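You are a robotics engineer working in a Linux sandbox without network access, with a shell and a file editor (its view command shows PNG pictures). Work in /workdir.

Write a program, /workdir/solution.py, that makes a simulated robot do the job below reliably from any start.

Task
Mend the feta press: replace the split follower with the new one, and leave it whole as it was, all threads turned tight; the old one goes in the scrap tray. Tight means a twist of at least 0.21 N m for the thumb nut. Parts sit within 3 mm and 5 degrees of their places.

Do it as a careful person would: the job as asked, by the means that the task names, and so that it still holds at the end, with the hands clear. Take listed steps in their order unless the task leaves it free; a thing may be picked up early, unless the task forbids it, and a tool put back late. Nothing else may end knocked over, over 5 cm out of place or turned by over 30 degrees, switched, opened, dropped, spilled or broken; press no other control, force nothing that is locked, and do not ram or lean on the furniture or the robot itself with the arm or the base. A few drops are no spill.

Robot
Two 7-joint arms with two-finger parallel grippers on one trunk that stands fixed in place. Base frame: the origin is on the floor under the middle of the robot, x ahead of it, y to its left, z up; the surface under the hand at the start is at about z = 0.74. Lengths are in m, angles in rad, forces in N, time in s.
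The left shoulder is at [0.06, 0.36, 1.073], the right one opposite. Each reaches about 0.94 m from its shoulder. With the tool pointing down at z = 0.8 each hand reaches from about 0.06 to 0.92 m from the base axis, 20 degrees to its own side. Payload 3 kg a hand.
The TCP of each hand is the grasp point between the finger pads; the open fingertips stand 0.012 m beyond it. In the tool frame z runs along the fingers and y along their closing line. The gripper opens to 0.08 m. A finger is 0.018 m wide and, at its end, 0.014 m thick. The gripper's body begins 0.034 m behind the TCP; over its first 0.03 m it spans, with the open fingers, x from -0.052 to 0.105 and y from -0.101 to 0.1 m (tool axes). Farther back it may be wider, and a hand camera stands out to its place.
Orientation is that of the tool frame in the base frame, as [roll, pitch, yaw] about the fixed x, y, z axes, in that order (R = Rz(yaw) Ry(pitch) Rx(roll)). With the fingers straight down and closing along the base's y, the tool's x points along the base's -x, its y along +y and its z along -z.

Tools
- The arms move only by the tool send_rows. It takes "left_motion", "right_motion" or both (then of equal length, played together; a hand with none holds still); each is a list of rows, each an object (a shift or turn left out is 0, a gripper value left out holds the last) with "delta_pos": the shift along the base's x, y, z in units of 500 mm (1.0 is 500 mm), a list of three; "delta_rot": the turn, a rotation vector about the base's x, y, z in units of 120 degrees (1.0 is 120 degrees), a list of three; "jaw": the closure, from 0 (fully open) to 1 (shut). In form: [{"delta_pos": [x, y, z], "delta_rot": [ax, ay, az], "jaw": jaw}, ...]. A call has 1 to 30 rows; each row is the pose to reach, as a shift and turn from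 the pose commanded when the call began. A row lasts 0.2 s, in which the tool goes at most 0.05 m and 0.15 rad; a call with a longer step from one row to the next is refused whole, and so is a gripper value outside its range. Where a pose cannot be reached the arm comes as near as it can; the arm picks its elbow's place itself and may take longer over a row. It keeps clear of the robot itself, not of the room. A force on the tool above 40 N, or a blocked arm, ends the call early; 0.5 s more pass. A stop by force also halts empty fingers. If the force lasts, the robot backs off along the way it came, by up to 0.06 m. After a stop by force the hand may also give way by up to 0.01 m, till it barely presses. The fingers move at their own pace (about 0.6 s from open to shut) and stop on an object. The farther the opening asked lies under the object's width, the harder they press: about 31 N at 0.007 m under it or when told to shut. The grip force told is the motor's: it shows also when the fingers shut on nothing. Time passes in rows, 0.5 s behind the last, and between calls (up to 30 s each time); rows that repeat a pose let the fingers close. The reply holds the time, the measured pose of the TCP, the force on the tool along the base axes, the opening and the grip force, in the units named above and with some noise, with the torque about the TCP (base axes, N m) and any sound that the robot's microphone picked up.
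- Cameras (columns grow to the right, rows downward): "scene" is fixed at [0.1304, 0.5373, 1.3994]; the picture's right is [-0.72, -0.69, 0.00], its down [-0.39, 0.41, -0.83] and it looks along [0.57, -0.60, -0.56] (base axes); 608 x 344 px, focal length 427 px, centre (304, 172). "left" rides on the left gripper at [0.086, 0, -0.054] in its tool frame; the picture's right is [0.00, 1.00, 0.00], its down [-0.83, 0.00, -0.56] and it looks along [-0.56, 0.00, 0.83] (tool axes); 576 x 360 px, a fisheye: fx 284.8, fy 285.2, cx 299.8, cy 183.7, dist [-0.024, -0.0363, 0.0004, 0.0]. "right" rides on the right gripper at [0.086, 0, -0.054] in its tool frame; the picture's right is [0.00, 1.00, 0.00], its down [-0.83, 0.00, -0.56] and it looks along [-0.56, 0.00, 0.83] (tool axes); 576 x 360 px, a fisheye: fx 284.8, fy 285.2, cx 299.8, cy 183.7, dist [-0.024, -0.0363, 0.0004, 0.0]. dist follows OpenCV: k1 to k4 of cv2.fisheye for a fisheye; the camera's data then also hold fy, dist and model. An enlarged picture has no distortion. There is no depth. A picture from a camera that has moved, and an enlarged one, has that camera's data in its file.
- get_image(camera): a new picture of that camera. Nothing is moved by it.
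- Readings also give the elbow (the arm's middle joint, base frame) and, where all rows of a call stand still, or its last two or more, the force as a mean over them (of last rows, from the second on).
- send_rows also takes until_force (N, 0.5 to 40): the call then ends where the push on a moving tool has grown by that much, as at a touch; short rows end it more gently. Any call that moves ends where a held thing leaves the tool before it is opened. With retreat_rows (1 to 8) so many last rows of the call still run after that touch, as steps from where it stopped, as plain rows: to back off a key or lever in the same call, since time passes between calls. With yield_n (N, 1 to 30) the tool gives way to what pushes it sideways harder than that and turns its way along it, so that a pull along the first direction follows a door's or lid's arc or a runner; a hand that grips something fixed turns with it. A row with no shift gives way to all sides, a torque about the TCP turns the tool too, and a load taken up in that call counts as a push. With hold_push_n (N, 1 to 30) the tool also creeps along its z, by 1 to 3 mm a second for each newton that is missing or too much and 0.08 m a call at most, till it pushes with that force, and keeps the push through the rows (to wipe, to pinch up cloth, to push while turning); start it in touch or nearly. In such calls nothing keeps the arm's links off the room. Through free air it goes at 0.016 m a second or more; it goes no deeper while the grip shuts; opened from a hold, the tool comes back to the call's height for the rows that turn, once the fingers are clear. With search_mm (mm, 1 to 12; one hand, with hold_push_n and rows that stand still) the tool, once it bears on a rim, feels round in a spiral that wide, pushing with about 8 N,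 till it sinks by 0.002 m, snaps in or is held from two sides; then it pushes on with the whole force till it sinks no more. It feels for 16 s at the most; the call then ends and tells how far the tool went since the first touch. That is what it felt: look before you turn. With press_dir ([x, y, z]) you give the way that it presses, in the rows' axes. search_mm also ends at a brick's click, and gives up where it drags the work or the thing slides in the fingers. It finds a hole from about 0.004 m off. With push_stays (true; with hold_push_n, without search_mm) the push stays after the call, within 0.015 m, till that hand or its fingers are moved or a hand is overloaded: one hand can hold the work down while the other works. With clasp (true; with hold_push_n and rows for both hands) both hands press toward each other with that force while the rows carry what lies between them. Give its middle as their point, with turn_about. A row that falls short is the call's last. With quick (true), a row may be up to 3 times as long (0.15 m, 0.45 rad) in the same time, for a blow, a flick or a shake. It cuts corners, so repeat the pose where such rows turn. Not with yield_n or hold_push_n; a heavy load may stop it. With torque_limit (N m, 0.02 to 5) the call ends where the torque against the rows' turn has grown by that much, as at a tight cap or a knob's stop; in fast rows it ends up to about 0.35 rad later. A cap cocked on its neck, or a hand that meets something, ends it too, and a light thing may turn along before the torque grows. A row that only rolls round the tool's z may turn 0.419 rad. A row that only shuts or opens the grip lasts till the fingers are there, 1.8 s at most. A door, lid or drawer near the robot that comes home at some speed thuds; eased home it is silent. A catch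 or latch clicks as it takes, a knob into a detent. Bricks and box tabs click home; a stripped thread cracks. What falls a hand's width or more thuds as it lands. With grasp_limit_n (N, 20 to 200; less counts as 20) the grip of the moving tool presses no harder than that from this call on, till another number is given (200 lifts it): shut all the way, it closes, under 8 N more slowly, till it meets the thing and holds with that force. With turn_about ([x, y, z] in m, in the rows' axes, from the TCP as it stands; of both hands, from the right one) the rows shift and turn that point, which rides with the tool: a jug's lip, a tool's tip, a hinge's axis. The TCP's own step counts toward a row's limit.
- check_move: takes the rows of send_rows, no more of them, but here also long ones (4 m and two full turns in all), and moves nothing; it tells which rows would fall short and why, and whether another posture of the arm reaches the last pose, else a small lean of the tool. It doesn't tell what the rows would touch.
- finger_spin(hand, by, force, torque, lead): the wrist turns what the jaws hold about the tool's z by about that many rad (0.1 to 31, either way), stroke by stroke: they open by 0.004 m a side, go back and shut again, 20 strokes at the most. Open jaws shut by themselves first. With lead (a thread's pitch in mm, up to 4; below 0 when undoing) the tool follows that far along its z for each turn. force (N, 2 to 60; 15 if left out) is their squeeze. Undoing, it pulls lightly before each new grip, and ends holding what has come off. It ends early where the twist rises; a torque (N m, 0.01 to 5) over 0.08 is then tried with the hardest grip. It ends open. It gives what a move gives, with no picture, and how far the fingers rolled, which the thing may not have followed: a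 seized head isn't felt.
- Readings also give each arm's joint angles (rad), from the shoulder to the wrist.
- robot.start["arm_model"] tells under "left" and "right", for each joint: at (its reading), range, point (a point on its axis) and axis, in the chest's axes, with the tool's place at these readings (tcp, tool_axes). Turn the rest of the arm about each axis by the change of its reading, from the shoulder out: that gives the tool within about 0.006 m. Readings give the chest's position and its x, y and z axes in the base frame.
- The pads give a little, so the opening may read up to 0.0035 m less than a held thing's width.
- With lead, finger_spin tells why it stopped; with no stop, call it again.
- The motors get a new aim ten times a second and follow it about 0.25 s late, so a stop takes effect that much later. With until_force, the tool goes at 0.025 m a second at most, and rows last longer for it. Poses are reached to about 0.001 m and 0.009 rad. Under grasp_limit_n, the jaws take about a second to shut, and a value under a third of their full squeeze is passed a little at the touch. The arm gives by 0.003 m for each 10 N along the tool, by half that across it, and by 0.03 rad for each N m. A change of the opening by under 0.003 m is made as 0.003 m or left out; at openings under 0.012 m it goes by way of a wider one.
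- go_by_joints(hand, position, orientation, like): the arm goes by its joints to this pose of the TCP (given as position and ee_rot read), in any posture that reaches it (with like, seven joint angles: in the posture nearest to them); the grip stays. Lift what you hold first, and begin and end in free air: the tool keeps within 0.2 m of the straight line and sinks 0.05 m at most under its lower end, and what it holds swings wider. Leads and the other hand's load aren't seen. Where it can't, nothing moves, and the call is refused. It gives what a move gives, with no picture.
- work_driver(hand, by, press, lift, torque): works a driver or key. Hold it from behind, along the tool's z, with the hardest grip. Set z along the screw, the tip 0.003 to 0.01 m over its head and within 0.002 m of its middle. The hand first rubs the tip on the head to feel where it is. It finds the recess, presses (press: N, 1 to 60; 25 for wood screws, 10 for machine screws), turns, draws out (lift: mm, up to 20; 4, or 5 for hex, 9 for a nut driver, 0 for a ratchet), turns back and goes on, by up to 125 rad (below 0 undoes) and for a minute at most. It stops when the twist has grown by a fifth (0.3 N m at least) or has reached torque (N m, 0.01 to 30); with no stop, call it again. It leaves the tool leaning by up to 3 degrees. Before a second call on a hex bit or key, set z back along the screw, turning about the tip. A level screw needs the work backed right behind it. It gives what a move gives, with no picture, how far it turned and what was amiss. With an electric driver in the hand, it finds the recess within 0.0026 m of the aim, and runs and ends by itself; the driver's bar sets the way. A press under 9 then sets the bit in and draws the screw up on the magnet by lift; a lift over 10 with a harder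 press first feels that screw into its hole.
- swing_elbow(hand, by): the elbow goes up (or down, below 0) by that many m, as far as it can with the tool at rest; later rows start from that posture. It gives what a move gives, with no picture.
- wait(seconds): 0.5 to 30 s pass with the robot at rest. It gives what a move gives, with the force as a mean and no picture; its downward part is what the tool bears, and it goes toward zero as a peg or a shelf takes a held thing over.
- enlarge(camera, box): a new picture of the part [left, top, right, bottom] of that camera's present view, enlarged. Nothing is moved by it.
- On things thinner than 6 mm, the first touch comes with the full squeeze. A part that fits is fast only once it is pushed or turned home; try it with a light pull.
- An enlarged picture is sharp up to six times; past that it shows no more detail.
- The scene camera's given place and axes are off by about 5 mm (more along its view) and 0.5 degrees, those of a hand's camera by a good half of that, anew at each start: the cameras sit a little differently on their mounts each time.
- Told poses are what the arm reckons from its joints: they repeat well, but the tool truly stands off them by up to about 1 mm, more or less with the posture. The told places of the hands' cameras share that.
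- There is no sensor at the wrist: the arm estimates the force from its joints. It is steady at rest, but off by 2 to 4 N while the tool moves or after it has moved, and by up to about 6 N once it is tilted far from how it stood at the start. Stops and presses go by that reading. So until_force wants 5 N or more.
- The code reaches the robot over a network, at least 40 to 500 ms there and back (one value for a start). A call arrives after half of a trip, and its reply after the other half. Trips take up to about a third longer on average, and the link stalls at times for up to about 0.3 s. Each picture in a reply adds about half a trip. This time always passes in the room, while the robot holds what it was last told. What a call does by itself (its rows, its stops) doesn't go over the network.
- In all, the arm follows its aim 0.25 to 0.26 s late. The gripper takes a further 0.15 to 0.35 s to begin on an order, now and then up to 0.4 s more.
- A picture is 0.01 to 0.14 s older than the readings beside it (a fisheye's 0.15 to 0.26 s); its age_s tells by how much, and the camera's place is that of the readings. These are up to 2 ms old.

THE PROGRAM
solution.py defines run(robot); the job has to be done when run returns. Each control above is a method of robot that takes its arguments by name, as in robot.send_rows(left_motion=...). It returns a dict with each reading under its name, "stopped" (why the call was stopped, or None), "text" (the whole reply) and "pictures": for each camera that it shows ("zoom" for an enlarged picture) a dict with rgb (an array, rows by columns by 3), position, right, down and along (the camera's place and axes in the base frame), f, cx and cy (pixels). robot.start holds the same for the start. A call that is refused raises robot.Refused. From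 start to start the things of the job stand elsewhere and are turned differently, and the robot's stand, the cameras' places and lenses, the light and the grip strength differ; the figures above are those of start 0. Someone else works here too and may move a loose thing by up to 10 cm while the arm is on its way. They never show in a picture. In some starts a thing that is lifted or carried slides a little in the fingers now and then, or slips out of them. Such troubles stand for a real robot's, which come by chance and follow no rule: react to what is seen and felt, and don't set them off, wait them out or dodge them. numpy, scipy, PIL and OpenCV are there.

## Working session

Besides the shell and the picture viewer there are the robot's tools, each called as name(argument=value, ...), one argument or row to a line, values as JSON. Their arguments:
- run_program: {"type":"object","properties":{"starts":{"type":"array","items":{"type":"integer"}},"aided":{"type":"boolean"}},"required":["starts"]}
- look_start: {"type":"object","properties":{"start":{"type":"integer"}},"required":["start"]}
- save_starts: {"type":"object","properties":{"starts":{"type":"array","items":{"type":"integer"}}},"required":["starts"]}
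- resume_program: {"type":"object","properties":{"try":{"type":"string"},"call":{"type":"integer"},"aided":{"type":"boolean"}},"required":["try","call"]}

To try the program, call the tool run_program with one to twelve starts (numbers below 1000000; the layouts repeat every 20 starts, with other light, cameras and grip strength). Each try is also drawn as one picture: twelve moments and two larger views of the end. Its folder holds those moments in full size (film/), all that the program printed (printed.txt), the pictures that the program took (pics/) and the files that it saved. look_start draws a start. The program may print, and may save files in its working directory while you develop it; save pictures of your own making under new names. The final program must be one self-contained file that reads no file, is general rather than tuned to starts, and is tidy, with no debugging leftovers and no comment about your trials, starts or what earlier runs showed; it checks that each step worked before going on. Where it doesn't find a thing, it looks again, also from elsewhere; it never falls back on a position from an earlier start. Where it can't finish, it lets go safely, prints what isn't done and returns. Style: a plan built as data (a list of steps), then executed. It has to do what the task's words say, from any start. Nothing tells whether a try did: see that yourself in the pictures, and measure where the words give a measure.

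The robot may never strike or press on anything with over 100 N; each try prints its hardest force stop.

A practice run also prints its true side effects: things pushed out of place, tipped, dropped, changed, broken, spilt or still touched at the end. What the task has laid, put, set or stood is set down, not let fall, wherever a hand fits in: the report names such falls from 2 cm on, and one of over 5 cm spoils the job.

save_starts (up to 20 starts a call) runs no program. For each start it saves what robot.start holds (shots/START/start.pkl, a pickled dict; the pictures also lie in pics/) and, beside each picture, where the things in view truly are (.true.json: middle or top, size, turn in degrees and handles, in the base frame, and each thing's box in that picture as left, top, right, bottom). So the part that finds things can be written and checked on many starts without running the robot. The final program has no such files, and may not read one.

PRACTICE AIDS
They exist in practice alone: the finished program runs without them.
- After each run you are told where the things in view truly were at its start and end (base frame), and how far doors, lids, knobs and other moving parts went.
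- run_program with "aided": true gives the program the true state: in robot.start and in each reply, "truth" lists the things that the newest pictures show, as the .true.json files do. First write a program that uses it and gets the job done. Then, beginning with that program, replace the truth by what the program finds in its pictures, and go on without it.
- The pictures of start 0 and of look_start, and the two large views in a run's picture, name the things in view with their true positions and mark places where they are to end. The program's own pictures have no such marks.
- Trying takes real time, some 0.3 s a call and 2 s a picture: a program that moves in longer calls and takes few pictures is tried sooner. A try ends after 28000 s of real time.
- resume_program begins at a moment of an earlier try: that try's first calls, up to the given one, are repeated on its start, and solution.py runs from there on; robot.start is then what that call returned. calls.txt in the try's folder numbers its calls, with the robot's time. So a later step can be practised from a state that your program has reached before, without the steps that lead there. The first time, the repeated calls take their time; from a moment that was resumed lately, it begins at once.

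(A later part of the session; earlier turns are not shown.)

```bash
cd /workdir; ls runs/013_start8 | head -5; for s in 8 19; do echo == $s; grep -E "STEP|WRING|TROUBLE|HEARD" runs/013_start$s/log.txt | cut -c1-200; done
```

```text
001_l_seek_board.jpg
001_l_seek_board.pkl
002_l_board.jpg
003_l_seek_press.jpg
003_l_seek_press.pkl
== 8
   0.0 STEP survey
   3.5 STEP calibrate right
  51.2 STEP calibrate left
  80.2 STEP take_off left nut
 214.3 STEP take_off right nut
 358.0 STEP take_off right spacer
 387.1 STEP take_off left spacer
 424.2 STEP take_off crossbar
 458.5 STEP scrap split follower
 498.7 STEP put_on new follower
 547.1 STEP put_on crossbar
 596.2 STEP put_on left spacer
 630.1 STEP put_on right spacer
 672.4 STEP run_down right nut 0.0
 803.9 STEP run_down left nut 0.0012
 915.9 STEP tighten left nut
 969.4  WRING 0.00 []
1010.8  WRING 0.00 []
1036.0  WRING 0.67 [([0.603, -0.059, 0.828], -92.0), ([0.605, 0.015, 0.903], -170.0), ([0.601, -0.134, 0.903], -42.0)]
1053.8  WRING 0.65 [([0.603, -0.059, 0.828], -92.0), ([0.605, 0.015, 0.903], -178.0), ([0.601, -0.134, 0.903], -42.0)]
1055.3 STEP tighten right nut
1084.1  WRING 0.56 [([0.603, -0.061, 0.828], -93.0), ([0.607, 0.014, 0.903], -179.0), ([0.6, -0.135, 0.903], -43.0)]
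1093.8  WRING 0.37 [([0.603, -0.061, 0.828], -93.0), ([0.607, 0.014, 0.903], -179.0), ([0.6, -0.135, 0.903], -43.0)]
1095.3 STEP withdraw
== 19
   0.0 STEP survey
   3.6 STEP calibrate right
  57.7 STEP calibrate left
  92.1 STEP take_off left nut
 250.2 STEP take_off right nut
 414.7 STEP take_off right spacer
 448.1 STEP take_off left spacer
 482.9 STEP take_off crossbar
 517.3 STEP scrap split follower
 560.0 STEP put_on new follower
 605.0 STEP put_on crossbar
 646.2 STEP put_on left spacer
 681.6 STEP put_on right spacer
 718.8 STEP run_down right nut 0.0
 868.0 STEP run_down left nut 0.0012
 982.5 STEP tighten left nut
1049.1  WRING 0.00 []
1102.1  WRING 0.00 []
1152.2  WRING 0.00 []
1207.2  WRING 0.59 [([0.658, -0.078, 0.828], -100.0), ([0.671, -0.004, 0.903], -81.0), ([0.644, -0.152, 0.903], -36.0)]
1225.2  WRING 0.62 [([0.658, -0.078, 0.828], -100.0), ([0.671, -0.004, 0.903], -81.0), ([0.644, -0.152, 0.903], -36.0)]
1227.2 STEP tighten right nut
1269.4  WRING 0.59 [([0.658, -0.077, 0.828], -101.0), ([0.671, -0.003, 0.903], -82.0), ([0.644, -0.151, 0.903], -74.0)]
1283.3  WRING 0.61 [([0.657, -0.077, 0.828], -101.0), ([0.671, -0.004, 0.903], -82.0), ([0.643, -0.151, 0.903], -76.0)]
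1285.3 STEP withdraw
```

```bash
cd /workdir; awk '/STEP run_down right/{f=1} f' runs/013_start8/log.txt | cut -c1-170 | grep -v "steady" | awk '/n1  \[/{c++; if (c>3) next} !/n1  \[/{c=0} {print}' | head -190
```

```text
 672.4 STEP run_down right nut 0.0
 674.2   #432 r n2  [601.3, -131.2, 955.0] y-0.00 e [0.6, -0.5, -0.0] F [0.4, -0.4, -1.9] Tz -0.05 w38.2 j7 0.73 
 677.2   #433 r n8 o51 [405.5, -297.3, 955.9] y-0.00 e [0.8, 0.4, 0.9] F [-0.7, -0.1, -1.8] Tz -0.01 w51.1 j7 -0.25 
 679.6   #434 r n5  [405.4, -297.7, 797.2] y-0.00 e [0.7, -0.0, 0.3] F [-0.1, -0.2, -1.3] Tz -0.02 w51.1 j7 0.75 
 679.6  GAUGE 115_r_right_nut OK 0.83/0.72 [404.6, -297.3, 741.1] d [0.1, 0.5, 0.2] yaw 22.0 tilt 0.6  TRUE d[-1.3, -0.2, 1.1] tilt 0
 682.7   #436 r n10  [405.6, -297.3, 756.2] y-0.00 e [0.9, -0.1, 1.1] F [0.8, -1.8, -1.4] Tz -0.01 w51.1 j7 1.05 
 682.7  GAUGE 116_r_right_nut OK 0.79/0.66 [404.8, -297.2, 740.7] d [0.2, 0.0, -0.5] yaw 22.0 tilt 0.5  TRUE d[-1.1, -0.2, 0.7] tilt 0
 684.2   #438 r n2  [405.7, -297.1, 755.2] y-0.00 e [0.8, 0.1, 0.5] F [0.7, -1.7, -0.7] Tz 0.03 w51.1 j7 1.06 
 685.3   #439 r n2  [405.0, -297.7, 755.0] y-0.00 e [0.1, -0.5, 0.3] F [-0.1, -1.2, -1.5] Tz 0.08 w51.1 j7 1.03 
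 687.0   #440 r n0 o0 [405.0, -297.7, 755.0] y-0.00 e [0.1, -0.5, 0.3] F [0.1, -1.3, -1.3] Tz 0.05 w29.2 j7 1.03 
 688.3   #441 r n3  [404.6, -297.5, 769.6] y-0.00 e [-0.3, -0.3, -0.1] F [0.6, -1.4, -4.5] Tz -0.04 w29.2 j7 0.94 
 688.3  GAUGE 117_r_right_nut OK 0.73/0.51 [404.3, -298.3, 755.1] d [-0.1, -0.8, -0.1] yaw 22.0 tilt 0.3 grip [0.3, -0.8, 14.5] TRUE d[-1.7, -0.3, 0.1] tilt 0
 691.2   #443 r n6  [404.5, -296.8, 957.0] y-0.00 e [-0.4, 0.4, -0.0] F [-0.4, -0.2, -2.6] Tz -0.02 w29.2 j7 -0.30 
 693.4   #444 r n8  [601.8, -131.4, 957.0] y-0.00 e [-0.2, -0.1, -0.0] F [-1.6, -0.6, -1.6] Tz -0.03 w29.2 j7 0.03 
 694.5   #445 r n2  [601.9, -131.6, 942.9] y-0.00 e [-0.1, -0.3, -0.1] F [-1.9, -0.5, -1.6] Tz -0.03 w29.2 j7 0.01 
 694.5  GAUGE 118_r_right_stud OK 0.78/0.64 [602.9, -131.0, 907.0] d [0.9, 0.3, 0.0] yaw 0.6 tilt 0.0  
 694.5  GAUGE 119_r_right_nut OK 0.74/0.51 [601.6, -132.1, 928.4] d [-0.1, 0.4, -0.1] yaw 22.2 tilt 0.4 grip [0.3, -0.4, 14.5] TRUE d[-1.4, -0.0, 1.4] tilt 0
 696.3   #448 r n2  [603.2, -130.6, 924.7] y-0.00 e [-0.1, -0.0, 0.1] F [-0.4, -0.8, -1.8] Tz -0.01 w29.2 j7 -0.01 
 698.1   #449 r n10  [603.1, -130.8, 923.2] y0.00 e [0.0, 0.0, 0.0] F [-0.9, 0.1, 0.0] Tz -0.02 w29.2 j7 -0.01 STOP stopped in row 5 (right hand): the force on the tool c
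 699.1   #450 r n2  [603.1, -130.7, 924.4] y0.00 e [0.0, 0.1, -0.2] F [0.3, 0.4, -1.5] Tz 0.0 w29.2 j7 -0.01 
 699.1  GAUGE 120_r_right_nut OK 0.77/0.62 [603.3, -131.5, 909.4] d [0.6, -0.4, -0.4] yaw 22.2 tilt 0.3 grip [-0.2, -0.8, 15.0] TRUE d[-0.6, -0.5, 0.4] tilt 0
 700.6   #452 r n2  [601.8, -129.7, 924.4] y-0.00 e [0.3, 0.5, -0.6] F [0.1, 0.0, -1.8] Tz -0.11 w29.2 j7 -0.02 
 701.7   #453 r n2  [600.8, -130.6, 925.1] y-0.00 e [-0.7, -0.4, 0.1] F [-0.4, -0.2, -2.3] Tz 0.02 w29.2 j7 -0.01 
 702.7   #454 r n2  [601.6, -130.1, 925.0] y-0.00 e [0.1, 0.1, -0.0] F [-0.2, -1.4, -2.6] Tz 0.01 w29.2 j7 -0.01 
 705.4   #455 r n10  [601.4, -130.4, 918.1] y-0.00 e [-0.1, -0.2, 1.1] F [-1.3, -2.1, 0.2] Tz -0.04 w29.2 j7 -0.02 
 706.6   #456 r n0 o47 [602.2, -129.9, 917.4] y-0.00 e [0.7, 0.3, 0.4] F [0.4, -1.8, -0.5] Tz 0.01 w47.2 j7 -0.02 
 708.1   #457 r n4  [601.9, -130.2, 959.5] y-0.00 e [0.4, 0.0, 0.5] F [-0.2, 0.2, -2.9] Tz -0.17 w47.2 j7 0.02 
 708.1  GAUGE 121_r_right_nut OK 0.82/0.70 [600.5, -131.1, 904.1] d [-1.2, 0.1, 1.0] yaw 21.7 tilt 0.6  TRUE d[-1.5, -0.1, 2.1] tilt 0
 709.8   #459 r n2 o51 [601.2, -130.9, 960.4] y-0.00 e [0.6, 0.2, 0.3] F [-0.4, 0.3, -2.2] Tz -0.06 w51.1 j7 0.02 
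 709.8  GAUGE 122_r_right_nut OK 0.83/0.70 [600.5, -131.3, 904.1] d [0.0, -0.2, -0.0] yaw 21.8 tilt 0.7  TRUE d[-1.4, -0.3, 2.1] tilt 0
 712.9   #461 r n10  [600.9, -131.0, 918.5] y-0.00 e [0.3, 0.3, 0.4] F [-0.9, -0.4, -0.5] Tz -0.04 w51.1 j7 -0.03 
 712.9  GAUGE 123_r_right_nut OK 0.81/0.66 [600.7, -131.0, 903.8] d [0.2, 0.3, -0.3] yaw 21.8 tilt 0.4  TRUE d[-1.3, 0.0, 1.8] tilt 0
 714.3   #463 r n2  [600.9, -131.0, 918.6] y-0.00 e [0.1, -0.0, 0.8] F [-0.9, -0.5, -0.5] Tz -0.04 w51.1 j7 -0.03 
 717.0   #464 r n7 o43 [600.5, -131.0, 918.2] y2.72 e [-0.3, -0.0, 0.4] F [-1.3, -1.0, -1.7] Tz -0.07 w43.2 j7 -2.52 
 717.0  GAUGE 124_r_right_nut OK 0.78/0.68 [602.5, -132.1, 903.9] d [1.8, -1.1, 0.1] yaw 21.8 tilt 0.7  TRUE d[0.4, -1.1, 1.9] tilt 0
 721.0   #466 r n10 o0 [600.6, -133.1, 917.3] y-1.20 e [-0.2, -2.1, 0.3] F [-1.6, -5.3, -2.6] Tz -0.1 w31.7 j7 1.04 
 722.7   #467 r n0 o43 [600.6, -133.0, 917.3] y-1.20 e [-0.2, -2.0, 0.3] F [-1.0, -0.4, -3.0] Tz -0.11 w42.5 j7 1.04 
 723.8   #468 r n2  [601.4, -132.5, 917.1] y-1.20 e [0.8, -0.3, 0.1] F [-2.1, -1.2, -2.4] Tz -0.09 w42.5 j7 1.03 
 726.6   #469 r n10 o43 [600.8, -132.3, 917.1] y2.58 e [0.2, -0.1, 0.1] F [-0.4, 0.6, -2.5] Tz 0.06 w42.5 j7 -2.41 
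 726.6  GAUGE 125_r_right_nut OK 0.77/0.67 [600.5, -133.2, 903.6] d [-2.0, -1.0, -0.3] yaw 21.8 tilt 0.7  TRUE d[0.4, -1.1, 1.6] tilt 0
 730.5   #471 r n10 o0 [600.4, -132.3, 917.0] y-1.35 e [-0.2, -0.1, 0.8] F [-0.9, -0.6, -3.0] Tz -0.07 w29.5 j7 1.17 
 731.8   #472 r n0 o43 [600.5, -132.3, 917.1] y-1.35 e [-0.1, -0.1, 0.9] F [0.9, 0.4, -3.0] Tz -0.04 w43.6 j7 1.17 
 734.6   #473 r n10 o43 [601.4, -133.0, 916.1] y2.57 e [0.8, -0.8, -0.1] F [-0.5, -0.7, -0.6] Tz -0.15 w43.6 j7 -2.40 
 734.6  GAUGE 126_r_right_nut OK 0.76/0.67 [600.3, -133.0, 902.6] d [-0.2, 0.2, -1.1] yaw 21.8 tilt 0.7  TRUE d[-0.8, -1.0, 1.6] tilt 0
 738.5   #475 r n10 o0 [600.6, -131.6, 915.0] y-1.36 e [-0.0, 0.6, -0.5] F [-1.8, -0.6, -1.6] Tz -0.18 w29.2 j7 1.18 
 739.6   #476 r n0 o43 [601.4, -132.4, 916.1] y-1.36 e [0.8, -0.2, 0.6] F [1.0, -1.2, -2.2] Tz -0.18 w43.2 j7 1.18 
 742.4   #477 r n10 o43 [600.7, -132.3, 916.1] y2.56 e [0.1, -0.1, 0.6] F [-0.6, 0.1, -1.9] Tz -0.03 w43.2 j7 -2.40 
 742.4  GAUGE 127_r_right_nut OK 0.77/0.68 [601.3, -133.7, 901.7] d [1.0, -0.7, -0.9] yaw 21.8 tilt 0.7  TRUE d[0.3, -0.6, 1.7] tilt 0
 746.3   #479 r n10 o0 [600.7, -132.4, 915.1] y-1.36 e [0.1, -0.2, 0.4] F [-1.7, -1.6, -2.1] Tz -0.08 w29.2 j7 1.18 
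 747.5   #480 r n0 o43 [600.8, -132.4, 915.1] y-1.36 e [0.2, -0.2, 0.4] F [-1.3, -0.3, -2.2] Tz -0.08 w43.2 j7 1.18 
 750.5   #481 r n10 o43 [601.7, -132.6, 915.0] y2.56 e [1.1, -0.4, 0.3] F [-0.9, -1.0, -1.3] Tz -0.12 w43.2 j7 -2.40 
 750.5  GAUGE 128_r_right_nut OK 0.78/0.69 [600.2, -133.3, 901.0] d [-1.1, 0.3, -0.8] yaw 21.8 tilt 0.6  TRUE d[-0.9, -0.3, 2.0] tilt 0
 754.4   #483 r n10 o0 [600.6, -132.2, 913.9] y-1.36 e [-0.0, 0.0, -0.0] F [-2.2, 0.4, -0.9] Tz -0.15 w29.2 j7 1.18 
 755.5   #484 r n0 o43 [600.6, -132.2, 913.9] y-1.36 e [-0.0, 0.0, -0.0] F [-1.7, 0.7, -0.9] Tz -0.13 w43.2 j7 1.18 
 758.5   #485 r n10 o43 [600.8, -131.8, 914.0] y2.56 e [0.2, 0.4, 0.1] F [-0.3, 0.5, -2.0] Tz -0.04 w43.2 j7 -2.40 
 758.5  GAUGE 129_r_right_nut OK 0.78/0.68 [601.0, -134.2, 900.0] d [0.8, -0.9, -1.0] yaw 21.8 tilt 0.5  TRUE d[-0.0, -1.2, 2.0] tilt 0
 760.0   #487 r n2  [600.8, -133.4, 914.2] y2.56 e [0.1, 0.5, 0.3] F [-0.7, 0.0, -0.6] Tz -0.15 w43.2 j7 -2.40 
 763.7   #488 r n10 o0 [600.5, -132.0, 913.3] y-1.37 e [-0.2, 1.9, 0.2] F [-0.4, 3.7, -1.4] Tz -0.08 w29.2 j7 1.17 
 765.3   #489 r n0 o43 [600.5, -132.0, 913.4] y-1.37 e [-0.2, 1.9, 0.3] F [-0.1, 1.1, -1.6] Tz -0.03 w43.2 j7 1.17 
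 768.2   #490 r n10 o43 [601.2, -134.0, 913.1] y2.55 e [0.5, -0.1, 0.0] F [0.0, -0.3, -0.4] Tz 0.12 w43.2 j7 -2.41 
 768.2  GAUGE 130_r_right_nut OK 0.76/0.66 [600.0, -133.3, 899.3] d [-1.0, 0.9, -0.7] yaw 21.8 tilt 0.8  TRUE d[-1.1, -0.3, 1.3] tilt 0
 772.1   #492 r n10 o0 [600.4, -132.6, 912.4] y-1.38 e [-0.3, 1.3, 0.1] F [-6.0, 1.7, -1.2] Tz 0.01 w29.2 j7 1.18 
 773.6   #493 r n0 o43 [600.5, -132.6, 912.5] y-1.38 e [-0.2, 1.3, 0.2] F [-1.6, -0.2, -1.4] Tz 0.01 w43.2 j7 1.19 
 774.6   #494 r n2  [599.7, -132.9, 912.5] y-1.38 e [0.1, 0.5, 0.2] F [-0.5, 0.0, -1.7] Tz -0.05 w43.2 j7 1.18 
 777.5   #495 r n10 o43 [599.9, -132.5, 912.3] y2.55 e [0.3, 0.9, -0.0] F [-1.4, -1.1, -1.8] Tz -0.18 w43.2 j7 -2.40 
 777.5  GAUGE 131_r_right_nut OK 0.75/0.66 [600.7, -135.5, 898.3] d [0.7, -2.1, -1.0] yaw 21.8 tilt 0.6  TRUE d[-0.4, -2.5, 1.3] tilt 0
 778.9   #497 r n2  [600.3, -135.2, 912.2] y2.55 e [0.2, 0.3, -0.1] F [-1.2, -0.7, -2.9] Tz -0.1 w43.2 j7 -2.40 
 782.4   #498 r n10 o0 [600.6, -134.3, 911.7] y-1.38 e [0.5, 1.2, 0.2] F [0.3, 2.6, -2.3] Tz -0.12 w29.2 j7 1.18 
 783.7   #499 r n0 o43 [600.7, -135.6, 911.7] y-1.38 e [0.6, -0.1, 0.2] F [-0.1, -1.1, -2.9] Tz -0.13 w43.2 j7 1.17 
 784.7   #500 r n2  [600.6, -134.6, 911.8] y-1.38 e [0.4, -0.1, 0.3] F [1.5, -2.1, -2.4] Tz -0.15 w43.2 j7 1.17 
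 787.7   #501 r n10 o43 [600.7, -135.0, 912.3] y2.54 e [0.5, -0.5, 0.8] F [-1.5, -0.5, -2.1] Tz -0.06 w43.2 j7 -2.39 
 787.7  GAUGE 132_r_right_nut OK 0.74/0.62 [600.7, -136.0, 897.8] d [-0.0, -0.5, -0.4] yaw 21.8 tilt 0.6  TRUE d[-0.4, -1.0, 1.8] tilt 0
 791.5   #503 r n10 o0 [600.3, -135.3, 911.0] y-1.39 e [0.1, -0.8, 0.3] F [-2.5, -1.7, -0.7] Tz -0.18 w29.2 j7 1.17 
 792.8   #504 r n0 o43 [601.1, -134.6, 910.9] y-1.39 e [0.9, -0.1, 0.2] F [-1.4, -1.9, -0.6] Tz -0.11 w43.2 j7 1.17 
 795.6   #505 r n10 o43 [600.9, -134.0, 910.9] y2.53 e [0.7, 0.5, 0.2] F [0.1, -1.8, -2.5] Tz -0.03 w43.2 j7 -2.40 
 795.6  GAUGE 133_r_right_nut OK 0.75/0.64 [600.4, -136.8, 896.7] d [-0.3, -0.8, -1.1] yaw 21.8 tilt 0.6  TRUE d[0.3, -1.8, 1.7] tilt 0
 797.1   #507 r n2  [599.9, -135.9, 910.7] y2.53 e [0.2, 0.6, 0.1] F [-0.4, -0.8, -1.9] Tz -0.1 w43.2 j7 -2.39 
 800.6   #508 r n10 o0 [600.4, -135.7, 909.9] y-1.15 e [0.7, 0.8, 0.1] F [4.8, 1.3, -1.4] Tz 0.02 w29.2 j7 0.95 
 801.6   #509 r n0 o43 [599.5, -136.4, 909.9] y-1.15 e [-0.2, 0.1, 0.1] F [1.7, -0.5, -1.7] Tz 0.05 w43.2 j7 0.94 
 802.7   #510 r n2  [600.9, -136.5, 910.1] y-1.15 e [0.4, -0.5, 0.3] F [0.6, -1.6, -0.4] Tz -0.07 w43.2 j7 0.94 
 803.9   #511 r n3  [601.0, -136.0, 950.0] y-1.15 e [0.5, 0.0, 0.2] F [-1.6, -3.0, -1.8] Tz -0.12 w43.2 j7 0.98 
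 803.9 STEP run_down left nut 0.0012
 805.0   #512 r n2  [601.0, -136.3, 955.1] y-1.15 e [0.5, -0.3, 0.1] F [-1.3, 0.1, -1.8] Tz -0.22 w43.2 j7 0.98 
 807.9   #513 r n11  [420.3, -459.7, 1049.7] y0.00 e [0.3, 0.3, -0.3] F [0.3, 0.0, -1.7] Tz -0.02 w43.2 j7 -0.65 
 811.2   #514 l n9 o51 [398.0, 183.9, 953.5] y0.00 e [-0.5, -0.3, -1.5] F [-2.1, 1.0, -0.6] Tz -0.05 w50.8 j7 -0.14 
 812.9   #515 l n5  [398.7, 184.0, 796.1] y0.00 e [0.2, -0.2, -0.4] F [-1.1, 0.3, -1.0] Tz -0.1 w50.8 j7 -0.38 
 812.9  GAUGE 134_l_left_nut OK 0.80/0.70 [398.3, 185.1, 740.6] d [-0.2, 0.8, 0.1] yaw -160.7 tilt 0.6  TRUE d[-1.7, 1.0, 0.6] tilt 0
 815.9   #517 l n10  [398.1, 184.7, 753.1] y0.00 e [-0.3, -0.3, -1.5] F [-1.5, -0.2, -1.9] Tz -0.01 w50.8 j7 -0.50 
 815.9  GAUGE 135_l_left_nut OK 0.81/0.69 [398.2, 184.9, 740.1] d [-0.1, -0.1, -0.6] yaw -160.7 tilt 0.6  TRUE d[-1.8, 0.9, 0.1] tilt 0
 817.4   #519 l n2  [398.1, 184.7, 753.2] y0.00 e [-0.2, -0.2, -0.9] F [-1.4, -0.2, -1.8] Tz -0.01 w50.8 j7 -0.50 
 819.1   #520 l n0 o0 [398.0, 184.7, 753.1] y0.00 e [-0.3, -0.2, -1.0] F [-1.5, -0.1, -1.6] Tz -0.11 w29.2 j7 -0.50 
 820.4   #521 l n3  [397.7, 184.5, 767.6] y0.00 e [-0.6, -0.4, -1.5] F [-1.2, 0.2, -2.0] Tz -0.17 w29.2 j7 -0.46 
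 820.4  GAUGE 136_l_left_nut OK 0.74/0.59 [398.3, 184.4, 754.3] d [0.4, -0.1, -0.2] yaw -160.7 tilt 0.5 grip [-0.6, -0.0, 13.3] TRUE d[-1.7, 0.4, -0.7] tilt 0
 822.8   #523 l n6  [398.5, 184.7, 956.1] y0.00 e [0.2, -0.2, -0.9] F [-0.3, 1.2, -2.0] Tz 0.01 w29.2 j7 -0.13 
 825.0   #524 l n8  [598.6, 13.0, 955.5] y0.00 e [-0.3, -0.2, -1.5] F [-1.7, 0.6, 0.0] Tz -0.27 w29.2 j7 0.10 
 826.1   #525 l n2  [598.3, 13.2, 942.0] y0.00 e [-0.6, 0.0, -1.0] F [-1.7, 0.4, -1.1] Tz -0.04 w29.2 j7 0.09 
 826.1  GAUGE 137_l_left_stud OK 0.79/0.71 [606.6, 13.9, 907.0] d [7.7, 0.7, 0.0] yaw 0.6 tilt 0.0  
 827.5   #527 l n2  [606.6, 13.8, 941.7] y0.00 e [-0.0, -0.1, -1.3] F [-0.8, 0.4, -2.1] Tz -0.06 w29.2 j7 0.09 
 827.5  GAUGE 138_l_left_stud OK 0.72/0.59 [606.7, 13.9, 907.0] d [0.1, 0.0, 0.0] yaw 0.6 tilt 0.0  
 827.5  GAUGE 139_l_left_nut OK 0.76/0.59 [607.5, 13.6, 928.5] d [0.3, -0.1, 0.1] yaw -160.7 tilt 0.5 grip [-0.9, -0.2, 13.2] TRUE d[-1.5, 0.6, -0.5] tilt 0
 829.4   #530 l n2  [605.2, 13.9, 922.4] y0.00 e [-0.6, -0.2, -0.9] F [0.5, 0.9, -1.3] Tz -0.02 w29.2 j7 0.07 
 830.5   #531 l n2  [606.2, 13.4, 922.8] y0.00 e [0.4, -0.7, -0.5] F [0.4, 1.0, -1.8] Tz 0.08 w29.2 j7 0.08 
 831.5   #532 l n2  [606.2, 14.7, 922.8] y0.00 e [0.4, 0.6, -0.5] F [0.1, 0.6, -1.5] Tz -0.01 w29.2 j7 0.07 
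 834.2   #533 l n10  [606.1, 14.5, 915.0] y0.00 e [0.3, 0.4, -0.3] F [-0.6, 1.1, -2.1] Tz 0.0 w29.2 j7 0.07 
 835.3   #534 l n0 o47 [606.1, 14.5, 915.1] y0.00 e [0.3, 0.4, -0.2] F [0.6, 1.2, -0.8] Tz 0.01 w47.2 j7 0.07 
 836.7   #535 l n4  [605.5, 14.6, 957.0] y0.00 e [-0.3, 0.5, -0.3] F [-1.7, -0.2, 0.2] Tz -0.14 w47.2 j7 0.09 
 836.7  GAUGE 140_l_left_nut OK 0.84/0.73 [606.2, 14.2, 902.2] d [-0.8, -0.1, 0.4] yaw -160.7 tilt 0.7  TRUE d[-1.7, 0.2, 0.2] tilt 0
 838.4   #537 l n2 o51 [606.3, 13.8, 958.1] y0.00 e [-0.0, -0.3, -0.1] F [-2.3, 0.1, -0.1] Tz -0.13 w51.1 j7 0.10 
 838.4  GAUGE 141_l_left_nut OK 0.84/0.72 [606.3, 14.2, 902.2] d [0.1, 0.0, 0.0] yaw -160.7 tilt 0.5  TRUE d[-1.6, 0.2, 0.2] tilt 0
 841.5   #539 l n10  [606.8, 14.6, 916.2] y0.00 e [0.3, 0.4, 0.0] F [-0.6, 0.8, 0.8] Tz -0.17 w51.1 j7 0.07 
 841.5  GAUGE 142_l_left_nut OK 0.79/0.64 [606.2, 14.4, 901.9] d [-0.1, 0.2, -0.3] yaw -160.7 tilt 0.6  TRUE d[-1.7, 0.4, -0.1] tilt 0
 843.0   #541 l n2  [606.8, 14.5, 916.3] y0.00 e [0.5, 0.1, 0.4] F [-0.4, 0.8, 0.7] Tz -0.16 w51.1 j7 0.07 
 844.8   #542 l n3 o43 [606.0, 14.5, 915.4] y1.11 e [-0.3, 0.1, -0.5] F [-0.8, 1.7, -0.7] Tz -0.03 w43.2 j7 1.12 
 844.8  GAUGE 143_l_left_nut OK 0.82/0.67 [607.1, 14.4, 902.0] d [0.9, 0.0, 0.0] yaw -160.7 tilt 0.7  TRUE d[-0.9, 0.5, -0.0] tilt 0
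 849.0   #544 l n10 o0 [606.8, 14.9, 914.7] y-2.82 e [0.5, 0.5, -0.5] F [2.6, 2.5, -0.3] Tz -0.12 w31.3 j7 -2.53 
 850.1   #545 l n0 o43 [606.5, 14.5, 914.7] y-2.82 e [0.2, 0.1, -0.5] F [-0.2, 1.8, -0.4] Tz -0.14 w43.6 j7 -2.53 
 852.9   #546 l n10 o43 [606.4, 14.9, 915.3] y0.89 e [0.1, 0.5, 0.1] F [-2.6, 1.1, -0.5] Tz -0.06 w43.6 j7 0.92 
 852.9  GAUGE 144_l_left_nut OK 0.79/0.62 [604.9, 13.8, 901.0] d [-2.2, -0.6, -1.0] yaw -160.7 tilt 0.8  TRUE d[-2.1, -1.1, -1.0] tilt 0
 857.0   #548 l n10 o0 [606.8, 14.7, 914.6] y-3.03 e [0.5, 0.3, 0.2] F [0.2, 0.2, 0.6] Tz -0.15 w29.2 j7 -2.72 
 858.2   #549 l n0 o43 [606.8, 14.7, 914.6] y-3.03 e [0.5, 0.3, 0.2] F [-0.3, 0.4, 0.5] Tz -0.15 w43.2 j7 -2.73 
 861.1   #550 l n10 o43 [606.3, 14.9, 914.9] y0.87 e [-0.0, 0.5, 0.5] F [-1.3, 0.2, 0.2] Tz -0.07 w43.2 j7 0.88 
 861.1  GAUGE 145_l_left_nut OK 0.79/0.65 [605.3, 14.3, 899.8] d [0.4, 0.5, -1.2] yaw -160.7 tilt 0.7  TRUE d[-1.7, -0.6, -1.2] tilt 0
 865.1   #552 l n10 o0 [606.8, 14.8, 913.1] y-3.06 e [0.5, 0.4, -0.5] F [-0.7, 0.6, -0.4] Tz 0.04 w29.2 j7 -2.78 
 866.3   #553 l n0 o43 [606.8, 14.7, 913.1] y-3.06 e [0.5, 0.3, -0.5] F [-0.9, 0.4, -0.5] Tz 0.03 w43.2 j7 -2.78 
 869.2   #554 l n10 o43 [606.4, 14.7, 913.6] y0.90 e [0.1, 0.3, 0.0] F [-0.3, 0.7, 0.1] Tz -0.11 w43.2 j7 0.90 
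 869.2  GAUGE 146_l_left_nut OK 0.83/0.70 [605.0, 13.8, 899.1] d [-0.3, -0.5, -0.7] yaw -160.7 tilt 0.6  TRUE d[-1.9, -1.1, -0.9] tilt 0
 874.2   #556 l n10 o0 [607.0, 14.8, 912.6] y-3.03 e [0.7, 0.4, -0.2] F [0.9, 2.1, -0.1] Tz 0.02 w29.2 j7 -2.76 
 875.5   #557 l n0 o43 [606.9, 14.7, 912.6] y-3.03 e [0.6, 0.3, -0.2] F [-1.1, 0.9, 0.1] Tz 0.02 w43.2 j7 -2.76 
 878.4   #558 l n10 o43 [606.5, 15.2, 912.6] y0.91 e [0.2, 0.8, -0.2] F [0.8, 0.9, -1.3] Tz -0.13 w43.2 j7 0.91 
 878.4  GAUGE 147_l_left_nut OK 0.81/0.68 [604.8, 13.6, 898.8] d [-0.2, -0.2, -0.3] yaw -160.7 tilt 0.8  TRUE d[-2.1, -1.3, -0.3] tilt 0
 882.2   #560 l n10 o0 [607.0, 14.7, 912.1] y-3.01 e [0.7, 0.3, 0.1] F [1.0, 3.5, 1.0] Tz 0.0 w29.2 j7 -2.75 
 883.5   #561 l n0 o43 [606.1, 13.9, 912.0] y-3.01 e [-0.2, -0.5, -0.0] F [-1.0, 0.6, 0.9] Tz -0.19 w43.2 j7 -2.74 
 884.5   #562 l n2  [606.6, 15.3, 911.9] y-3.01 e [-0.2, 0.2, -0.1] F [-0.6, 1.1, 1.0] Tz 0.08 w43.2 j7 -2.74 
 887.4   #563 l n10 o43 [607.3, 15.5, 912.0] y0.90 e [0.5, 0.4, -0.0] F [-0.7, 2.0, -0.4] Tz 0.04 w43.2 j7 0.90 
 887.4  GAUGE 148_l_left_nut OK 0.82/0.68 [605.3, 14.2, 897.9] d [0.5, 0.6, -0.9] yaw -160.7 tilt 0.7  TRUE d[-1.7, -0.7, -0.1] tilt 0
 888.8   #565 l n2  [605.3, 13.9, 911.8] y0.90 e [-0.2, -0.4, -0.2] F [-1.0, 1.6, -0.7] Tz -0.11 w43.2 j7 0.89 
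 892.3   #566 l n10 o0 [607.1, 15.1, 911.2] y-3.02 e [1.6, 0.8, 0.0] F [4.0, 1.1, -1.5] Tz -0.08 w29.2 j7 -2.77 
 894.0   #567 l n0 o43 [607.3, 15.0, 911.2] y-3.02 e [1.8, 0.7, 0.0] F [-1.6, 0.8, -1.4] Tz 0.02 w43.2 j7 -2.77 
 895.0   #568 l n2  [606.6, 14.4, 911.1] y-3.02 e [-0.3, 0.0, -0.1] F [-1.2, 1.2, -1.0] Tz -0.02 w43.2 j7 -2.76 
 897.9   #569 l n10 o43 [606.4, 13.9, 910.5] y0.92 e [-0.5, -0.5, -0.7] F [-0.9, 0.7, -0.8] Tz -0.26 w43.2 j7 0.91 
 897.9  GAUGE 149_l_left_nut OK 0.79/0.63 [604.7, 14.2, 897.2] d [-0.5, 0.0, -0.7] yaw -160.8 tilt 0.9  TRUE d[-2.2, -0.7, -0.8] tilt 0
 901.8   #571 l n10 o0 [606.2, 14.8, 909.4] y-3.01 e [-0.7, 0.4, -1.0] F [-2.3, 3.7, 0.0] Tz -0.03 w29.2 j7 -2.75 
 903.0   #572 l n0 o43 [606.9, 14.8, 910.1] y-3.01 e [0.0, 0.4, -0.3] F [-0.3, 0.9, -0.2] Tz -0.23 w43.2 j7 -2.75 
 904.1   #573 l n2  [606.2, 15.7, 910.0] y-3.01 e [-0.2, 0.6, -0.4] F [-0.5, 0.8, -0.1] Tz -0.26 w43.2 j7 -2.75 
 906.9   #574 l n10 o43 [606.3, 16.4, 909.8] y0.92 e [-0.1, 1.3, -0.6] F [0.0, 1.3, 0.1] Tz -0.06 w43.2 j7 0.91 
 906.9  GAUGE 150_l_left_nut OK 0.82/0.69 [604.1, 13.9, 896.9] d [-0.6, -0.3, -0.3] yaw -160.8 tilt 0.5  TRUE d[-2.8, -1.0, -0.1] tilt 0
 908.4   #576 l n2  [604.5, 13.8, 911.0] y0.92 e [-0.4, 0.4, -0.1] F [-0.1, 1.9, -0.5] Tz -0.01 w43.2 j7 0.90 
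 912.1   #577 l n9 o0 [606.7, 16.2, 910.2] y-2.51 e [1.8, 2.8, -0.2] F [3.2, 4.8, -0.6] Tz -0.09 w29.2 j7 -2.31 
 913.6   #578 l n0 o43 [606.8, 16.2, 910.2] y-2.51 e [1.9, 2.8, -0.2] F [-0.3, 0.5, -0.6] Tz -0.02 w43.2 j7 -2.31 
 914.6   #579 l n2  [605.3, 15.0, 910.1] y-2.51 e [-0.5, 0.5, -0.3] F [0.1, 1.2, -0.4] Tz -0.12 w43.2 j7 -2.30 
 915.9   #580 l n3  [606.0, 14.9, 950.2] y-2.51 e [0.2, 0.4, -0.2] F [1.2, 1.4, -0.6] Tz -0.04 w43.2 j7 -2.28 
 915.9 STEP tighten left nut
 917.0   #581 l n2  [605.9, 14.9, 954.7] y-2.51 e [0.1, 0.4, -0.3] F [1.3, 0.2, -1.3] Tz -0.1 w43.2 j7 -2.27 
 922.1   #582 l n19 o51 [604.2, 14.1, 954.5] y0.00 e [0.0, 0.1, -0.5] F [-0.2, 0.7, 0.6] Tz -0.03 w51.1 j7 0.04 
 923.1   #583 l n2  [604.2, 14.1, 952.8] y0.00 e [0.0, 0.1, -0.1] F [0.0, 0.8, 0.2] Tz -0.17 w51.1 j7 0.04 
 923.1  GAUGE 151_l_left_nut OK 0.82/0.70 [604.0, 14.8, 896.4] d [-0.1, 0.9, -0.5] yaw -160.7 tilt 0.8  TRUE d[-1.9, -0.2, 0.4] tilt 0
 926.2   #585 l n10  [604.1, 14.6, 910.1] y0.00 e [-0.1, -0.1, -0.3] F [-0.8, 0.5, -0.5] Tz -0.24 w51.1 j7 0.02 
 926.2  GAUGE 152_l_left_nut OK 0.78/0.61 [603.6, 15.0, 895.8] d [-0.4, 0.1, -0.5] yaw -160.7 tilt 0.8  TRUE d[-2.3, -0.0, -0.2] tilt 0
 927.6   #587 l n2  [603.6, 15.0, 910.1] y0.00 e [-0.2, 0.0, 0.3] F [-1.1, 0.5, -1.1] Tz -0.07 w51.1 j7 0.02 
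 929.3   #588 l n3 o43 [603.6, 15.5, 909.3] y1.16 e [-0.2, 0.5, -0.5] F [-0.1, 1.6, -1.5] Tz -0.02 w43.6 j7 1.14 
 929.3  GAUGE 153_l_left_nut OK 0.78/0.66 [604.6, 14.5, 895.8] d [1.0, -0.5, -0.0] yaw -160.7 tilt 0.8  TRUE d[-1.3, -0.4, -0.2] tilt 0
 930.9   #590 l n0 o0 [603.9, 15.6, 909.3] y1.16 e [0.1, 0.6, -0.5] F [1.3, 1.1, -0.7] Tz -0.12 w31.0 j7 1.13 
 931.8   #591 l n1  [603.8, 15.6, 909.2] y1.08 e [0.0, 0.6, -0.6] F [0.0, 1.3, -0.8] Tz -0.08 w31.0 j7 1.05 
 932.6   #592 l n1  [603.8, 15.6, 909.2] y1.00 e [0.0, 0.6, -0.6] F [-0.7, 0.8, -0.5] Tz -0.17 w31.0 j7 0.98 
 933.5   #593 l n1  [603.8, 15.6, 909.2] y0.92 e [0.0, 0.6, -0.6] F [-0.3, 1.4, -0.8] Tz -0.18 w31.0 j7 0.90 
 969.4   #631 l n0 o43 [603.5, 16.5, 907.5] y-2.04 e [-0.3, 1.5, -1.7] F [0.0, 1.0, 0.6] Tz -0.13 w42.8 j7 -1.88 
 969.4  WRING 0.00 []
 971.6   #632 l n7 o43 [603.2, 15.0, 909.8] y0.72 e [-0.6, 0.0, 0.6] F [0.1, 2.0, -0.7] Tz -0.05 w42.8 j7 0.71 
 971.6  GAUGE 154_l_left_nut OK 0.76/0.64 [602.6, 16.3, 895.0] d [-2.0, 1.7, -0.8] yaw -160.7 tilt 0.9  TRUE d[-1.3, 0.3, -1.0] tilt 0
 973.6   #634 l n0 o0 [603.2, 15.8, 909.6] y0.72 e [-0.6, 0.8, 0.4] F [-1.6, 4.0, 0.0] Tz -0.1 w30.6 j7 0.70 
 974.4   #635 l n1  [603.1, 15.8, 909.5] y0.64 e [-0.7, 0.8, 0.3] F [-3.8, 5.1, -0.5] Tz -0.08 w29.2 j7 0.63 
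 975.3   #636 l n1  [603.1, 15.9, 909.5] y0.56 e [-0.7, 0.9, 0.4] F [-3.1, 5.1, 0.4] Tz -0.05 w29.2 j7 0.56 
 976.1   #637 l n1  [603.1, 15.9, 909.5] y0.48 e [-0.7, 0.9, 0.4] F [-2.5, 3.8, 0.3] Tz -0.12 w29.2 j7 0.48 
1009.7   #675 l n0 o43 [604.6, 16.1, 909.0] y-2.48 e [0.8, 1.1, 0.5] F [0.3, 1.4, -0.2] Tz -0.07 w43.2 j7 -2.28 
1010.8   #676 l n2  [604.6, 16.2, 909.0] y-2.48 e [-0.1, 0.9, 0.5] F [-0.2, 1.6, -0.4] Tz -0.13 w43.2 j7 -2.29 
1010.8  WRING 0.00 []
1013.5   #677 l n8 o43 [604.1, 15.3, 909.4] y0.38 e [-0.6, 0.0, 0.9] F [-0.6, 1.6, 0.2] Tz -0.1 w43.2 j7 0.38 
1013.5  GAUGE 155_l_left_nut OK 0.76/0.62 [602.1, 14.5, 894.6] d [-0.5, -1.7, -0.4] yaw -160.7 tilt 0.6  TRUE d[-2.8, -0.4, -0.4] tilt 0
1015.2   #679 l n0 o0 [604.3, 15.9, 909.3] y0.38 e [-0.4, 0.6, 0.8] F [-0.1, 1.7, 0.6] Tz -0.07 w31.3 j7 0.38 
1016.0   #680 l n1  [604.3, 15.9, 909.3] y0.30 e [-0.4, 0.6, 0.8] F [0.4, 0.2, 0.6] Tz 0.22 w31.3 j7 0.31 
1016.9   #681 l n1  [604.3, 15.9, 909.2] y0.22 e [-0.4, 0.6, 0.7] F [0.9, -0.2, -0.1] Tz 0.31 w31.3 j7 0.23 
1017.8   #682 l n1  [604.3, 15.9, 909.2] y0.14 e [-0.4, 0.6, 0.7] F [0.7, -0.1, -1.0] Tz 0.19 w31.3 j7 0.16 
1032.5   #699 l n0 o43 [604.4, 15.6, 908.9] y-1.14 e [-0.3, 0.3, 0.7] F [-0.4, 1.6, -0.3] Tz -0.04 w42.8 j7 -1.05 
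1036.0  WRING 0.67 [([0.603, -0.059, 0.828], -92.0), ([0.605, 0.015, 0.903], -170.0), ([0.601, -0.134, 0.903], -42.0)]
1038.3   #704 l n6 o43 [604.2, 15.7, 909.2] y1.09 e [-0.5, 0.4, 1.0] F [-1.3, 0.7, -0.9] Tz -0.22 w42.8 j7 1.07 
1038.3  GAUGE 156_l_left_nut OK 0.80/0.67 [604.0, 15.2, 894.6] d [1.9, 0.6, 0.0] yaw -160.8 tilt 0.7  TRUE d[-1.0, 0.2, -0.4] tilt 0
1040.5   #706 l n0 o0 [604.3, 15.8, 909.5] y1.09 e [-0.4, 0.5, 1.3] F [-3.7, 1.8, 0.8] Tz 0.09 w31.0 j7 1.06 
1041.3   #707 l n1  [604.6, 16.2, 909.5] y1.01 e [-0.1, 0.9, 1.3] F [-0.6, 0.9, 0.1] Tz 0.18 w31.3 j7 1.00 
1042.2   #708 l n1  [604.6, 16.2, 909.5] y0.93 e [-0.1, 0.9, 1.3] F [-0.8, 0.7, -0.4] Tz -0.11 w31.3 j7 0.91 
1043.0   #709 l n1  [604.5, 16.0, 909.4] y0.85 e [-0.2, 0.7, 1.2] F [-1.7, 1.7, 0.7] Tz -0.06 w31.3 j7 0.84 
```

```bash
cd /workdir; awk '/DROP/{f=1} f' runs/013_start17/log.txt | cut -c1-190 | head -60
```

```text
 200.1 DROP left nut (0.006, 0.075, 0.945, 0, 0)
 201.3   #131 l n2  [628.7, 150.7, 957.2] y-3.14 e [-0.2, -0.5, 0.2] F [-0.5, 0.6, 0.8] Tz -0.13 w29.4 j7 -2.53 
 206.4   #132 l n22  [635.0, 146.9, 957.2] y-0.14 e [0.1, -0.4, 0.2] F [0.3, 0.4, 0.1] Tz 0.1 w29.4 j7 0.31 
 207.4   #133 l n2  [634.9, 146.9, 957.2] y0.00 e [-0.3, -0.3, 0.2] F [0.0, 0.3, 0.4] Tz 0.04 w29.4 j7 0.44 
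 208.3   #134 l n2  [634.7, 146.7, 945.0] y0.00 e [-0.5, -0.5, 0.0] F [-0.3, 0.7, 1.7] Tz 0.11 w29.4 j7 0.45 
 208.3    HEARD ['heard: thud']
 209.5   #135 l n0 o60 [634.8, 146.7, 945.1] y0.00 e [-0.4, -0.5, 0.1] F [-0.3, 0.7, 2.3] Tz 0.12 w60.3 j7 0.45 
 211.0 TROUBLE Trouble('the left nut has slipped from the left hand') 
 211.0 STEP recover
 213.6   #138 l n2 o43 [634.8, 146.9, 955.3] y0.00 e [-0.4, -0.3, 0.3] F [-0.4, 1.2, 0.6] Tz -0.07 w43.3 j7 0.44 
 214.6   #139 l n2  [628.9, 148.3, 962.8] y0.00 e [-0.5, -0.3, -0.2] F [1.2, -0.9, 0.3] Tz -0.08 w43.3 j7 0.44 
 214.6  GAUGE 042_l_left_nut FAIL 0.22/0.16 [623.0, 143.2, 902.3] d [-6.4, -5.4, 0.3] yaw -14.2 tilt 0.8  TRUE d[-128.0, 26.4, 156.3] tilt 48
 216.6   #141 l n3 o80 [574.9, 147.1, 1015.5] y0.00 e [0.1, -0.3, 0.5] F [-0.2, -0.6, 1.3] Tz -0.04 w80.0 j7 0.42 
 216.6  GAUGE 044_l_left_nut FAIL 0.41/0.31 [750.6, 116.3, 740.0] d [5.6, 0.5, -0.0] yaw 165.5 tilt 0.1  TRUE d[-0.4, -0.8, -6.0] tilt 48
 216.6  SEEK 043_l_seek_left_nut False  cpu 10.9
 231.0   #144 l n13 o80 [636.3, 206.8, 1015.1] y-1.60 e [-0.2, -0.6, 0.1] F [-1.2, 1.0, 0.6] Tz 0.0 w80.0 j7 -1.28 
 231.0  GAUGE 046_l_left_nut FAIL 0.34/0.21 [751.5, 112.8, 740.0] d [1.7, -2.2, -0.0] yaw 165.5 tilt 0.5  TRUE d[0.6, -4.1, -6.0] tilt 48
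 231.0  GAUGE 047_l_left_nut OK 0.64/0.21 [772.6, 239.2, 755.9] d [7.7, -13.8, 15.9] yaw -94.9 tilt 93.1  TRUE d[22.1, 130.2, 1.5] tilt 48
 231.0  SEEK 045_l_seek_left_nut False  cpu 11.9
 247.7   #148 l n19 o80 [597.3, 99.6, 1015.4] y0.90 e [-0.2, -0.8, 0.4] F [0.3, 1.2, 0.6] Tz 0.0 w80.0 j7 1.39 
 247.7  GAUGE 049_l_left_nut FAIL 0.40/0.22 [744.3, 116.3, 740.1] d [-0.8, 1.4, 0.1] yaw 165.5 tilt 0.8  TRUE d[-6.8, -0.6, -5.9] tilt 48
 247.7  GAUGE 050_l_left_nut FAIL 0.39/0.20 [744.4, 116.5, 740.1] d [-11.0, -7.4, 0.1] yaw -139.1 tilt 0.7  TRUE d[-6.7, -0.5, -5.9] tilt 48
 247.7  SEEK 048_l_seek_left_nut False  cpu 11.3
 264.5   #152 l n22 o80 [673.3, 143.2, 1015.3] y-2.16 e [-0.2, -0.8, 0.3] F [0.2, 0.2, 1.1] Tz -0.05 w80.0 j7 -1.67 
 266.4   #153 l n7  [694.4, 156.1, 1015.0] y-3.00 e [0.2, 0.2, -0.0] F [-0.4, 0.3, 2.4] Tz 0.07 w80.0 j7 -2.49 
 266.4  GAUGE 052_l_left_nut FAIL 0.28/0.23 [749.5, 115.0, 740.1] d [1.3, -0.6, 0.1] yaw 165.4 tilt 0.2  TRUE d[-1.5, -2.0, -5.9] tilt 48
 266.4  GAUGE 053_l_left_nut OK 0.65/0.19 [544.5, 159.9, 764.9] d [5.1, -3.8, 15.9] yaw 87.7 tilt 89.4  TRUE d[-47.9, 162.8, -138.0] tilt 0
 266.4  GAUGE 054_l_left_nut FAIL 0.27/0.12 [578.1, 167.8, 784.9] d [-10.3, -10.6, 15.9] yaw -161.9 tilt 90.7  TRUE d[-8.4, 165.4, -118.2] tilt 0
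 266.4  GAUGE 055_l_left_nut FAIL 0.36/0.15 [576.7, 241.2, 768.9] d [8.0, 1.1, 15.9] yaw 95.3 tilt 90.5  TRUE d[-173.9, 116.3, 14.8] tilt 48
 266.4  SEEK 051_l_seek_left_nut False  cpu 12.3
 284.5   #159 l n23 o80 [574.8, 307.7, 1015.5] y0.00 e [0.0, 0.3, 0.5] F [0.2, 0.2, 1.1] Tz 0.06 w80.0 j7 0.10 
 284.5  GAUGE 057_l_left_nut FAIL 0.42/0.33 [796.2, 207.5, 740.0] d [2.6, 1.3, -0.0] yaw 165.4 tilt 0.4  TRUE d[45.2, 90.5, -6.0] tilt 48
 284.5  SEEK 056_l_seek_left_nut False  cpu 13.3
 300.8   #162 l n9 o80 [574.3, -13.0, 1015.2] y0.00 e [-0.5, -0.4, 0.2] F [1.2, -0.5, 1.3] Tz 0.03 w80.0 j7 0.78 
 300.8  GAUGE 059_l_left_nut FAIL 0.37/0.31 [753.9, 122.1, 755.9] d [6.1, 4.6, 15.9] yaw -137.0 tilt 89.5  TRUE d[-2.9, -0.4, 1.9] tilt 48
 300.8  GAUGE 060_l_left_nut FAIL 0.38/0.30 [753.8, 122.2, 755.9] d [17.1, 9.0, 15.9] yaw -135.6 tilt 89.4  TRUE d[-2.9, -0.4, 2.0] tilt 48
 300.8  GAUGE 061_l_left_nut OK 0.58/0.11 [780.8, -61.2, 755.9] d [2.4, 2.1, 15.9] yaw -89.0 tilt 90.4  TRUE d[29.7, -170.2, 1.9] tilt 48
 300.8  SEEK 058_l_seek_left_nut False  cpu 11.8
 315.1   #167 l n7 o80 [414.8, 147.2, 1015.5] y0.00 e [0.0, -0.2, 0.5] F [0.9, 0.8, 2.2] Tz -0.09 w80.0 j7 0.36 
 315.1  GAUGE 063_l_left_nut FAIL 0.49/0.11 [579.1, 174.6, 765.0] d [13.6, 5.0, 16.0] yaw -180.0 tilt 179.6  TRUE d[-15.0, 169.6, -146.0] tilt 0
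 315.1  SEEK 062_l_seek_left_nut False  cpu 11.6
 328.7   #170 l n5 o80 [414.5, 307.0, 1015.0] y0.00 e [-0.3, -0.4, -0.0] F [-0.7, -0.4, 0.6] Tz 0.02 w80.0 j7 0.02 
 328.7  GAUGE 065_l_left_nut FAIL 0.34/0.17 [584.8, 244.8, 768.9] d [5.1, 7.9, 15.9] yaw -79.9 tilt 89.5  TRUE d[-165.3, 119.9, 14.9] tilt 48
 328.7  SEEK 064_l_seek_left_nut False  cpu 11.9
 343.3   #173 l n9 o80 [414.6, -13.3, 1015.6] y0.00 e [-0.2, -0.7, 0.6] F [0.3, 0.6, 1.9] Tz 0.03 w80.0 j7 0.78 
 343.3  SEEK 066_l_seek_left_nut False  cpu 10.0
 356.1   #175 l n10 o80 [735.0, 147.3, 1015.1] y0.00 e [0.2, -0.1, 0.1] F [-0.3, 0.6, 2.0] Tz -0.01 w80.0 j7 0.46 
 356.1  GAUGE 068_l_left_nut FAIL 0.42/0.30 [745.6, 116.2, 740.0] d [-0.5, -0.2, -0.0] yaw 165.4 tilt 0.2  TRUE d[-5.4, -0.7, -6.0] tilt 48
 356.1  GAUGE 069_l_left_nut OK 0.57/0.38 [916.2, 38.1, 755.9] d [21.8, -1.3, 15.9] yaw -8.4 tilt 92.0  TRUE d[157.2, -78.2, 1.6] tilt 48
 356.1  SEEK 067_l_seek_left_nut True [916.2, 38.1, 755.9] cpu 13.3
 371.1   #179 l n4  [772.3, 80.1, 963.3] y0.00 e [0.2, -0.3, 0.3] F [0.2, -0.8, 0.8] Tz -0.06 w80.0 j7 0.52 
 371.1  GAUGE 070_l_left_nut OK 0.55/0.13 [906.5, 29.8, 755.9] d [-1.7, -9.0, 15.9] yaw -89.9 tilt 91.2  TRUE d[155.5, -79.2, 1.8] tilt 48
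 371.1 TROUBLE Trouble("the left nut is out of the left hand's reach") 
 371.1 STEP recover
 374.1   #182 l n2 o80 [772.4, 79.9, 963.2] y0.00 e [0.3, -0.5, 0.2] F [-0.2, 0.0, 0.9] Tz -0.06 w80.0 j7 0.52 
 375.5   #183 l n3 o80 [769.0, 73.0, 1014.9] y0.00 e [-0.2, -0.3, -0.1] F [0.0, 1.3, 0.7] Tz 0.01 w80.0 j7 0.52 
 375.5  GAUGE 072_l_left_nut OK 0.77/0.15 [879.1, 68.4, 755.9] d [-13.5, -4.3, 15.9] yaw -92.8 tilt 88.3  TRUE d[127.9, -56.6, 2.1] tilt 48
 375.5  GAUGE 073_l_left_nut OK 0.75/0.23 [882.4, 68.3, 755.9] d [2.3, -2.6, 15.9] yaw -92.8 tilt 88.4  TRUE d[131.1, -56.7, 2.1] tilt 48
 375.5  GAUGE 074_l_left_nut FAIL 0.38/0.29 [1039.8, -46.3, 755.9] d [2.9, -2.8, 15.9] yaw 135.2 tilt 89.5  TRUE d[283.2, -157.6, 2.0] tilt 48
 375.5  GAUGE 075_l_left_nut FAIL 0.34/0.11 [1014.4, 161.7, 755.8] d [10.4, 5.7, 15.8] yaw -17.9 tilt 90.9  TRUE d[255.9, 47.5, 1.7] tilt 48
```

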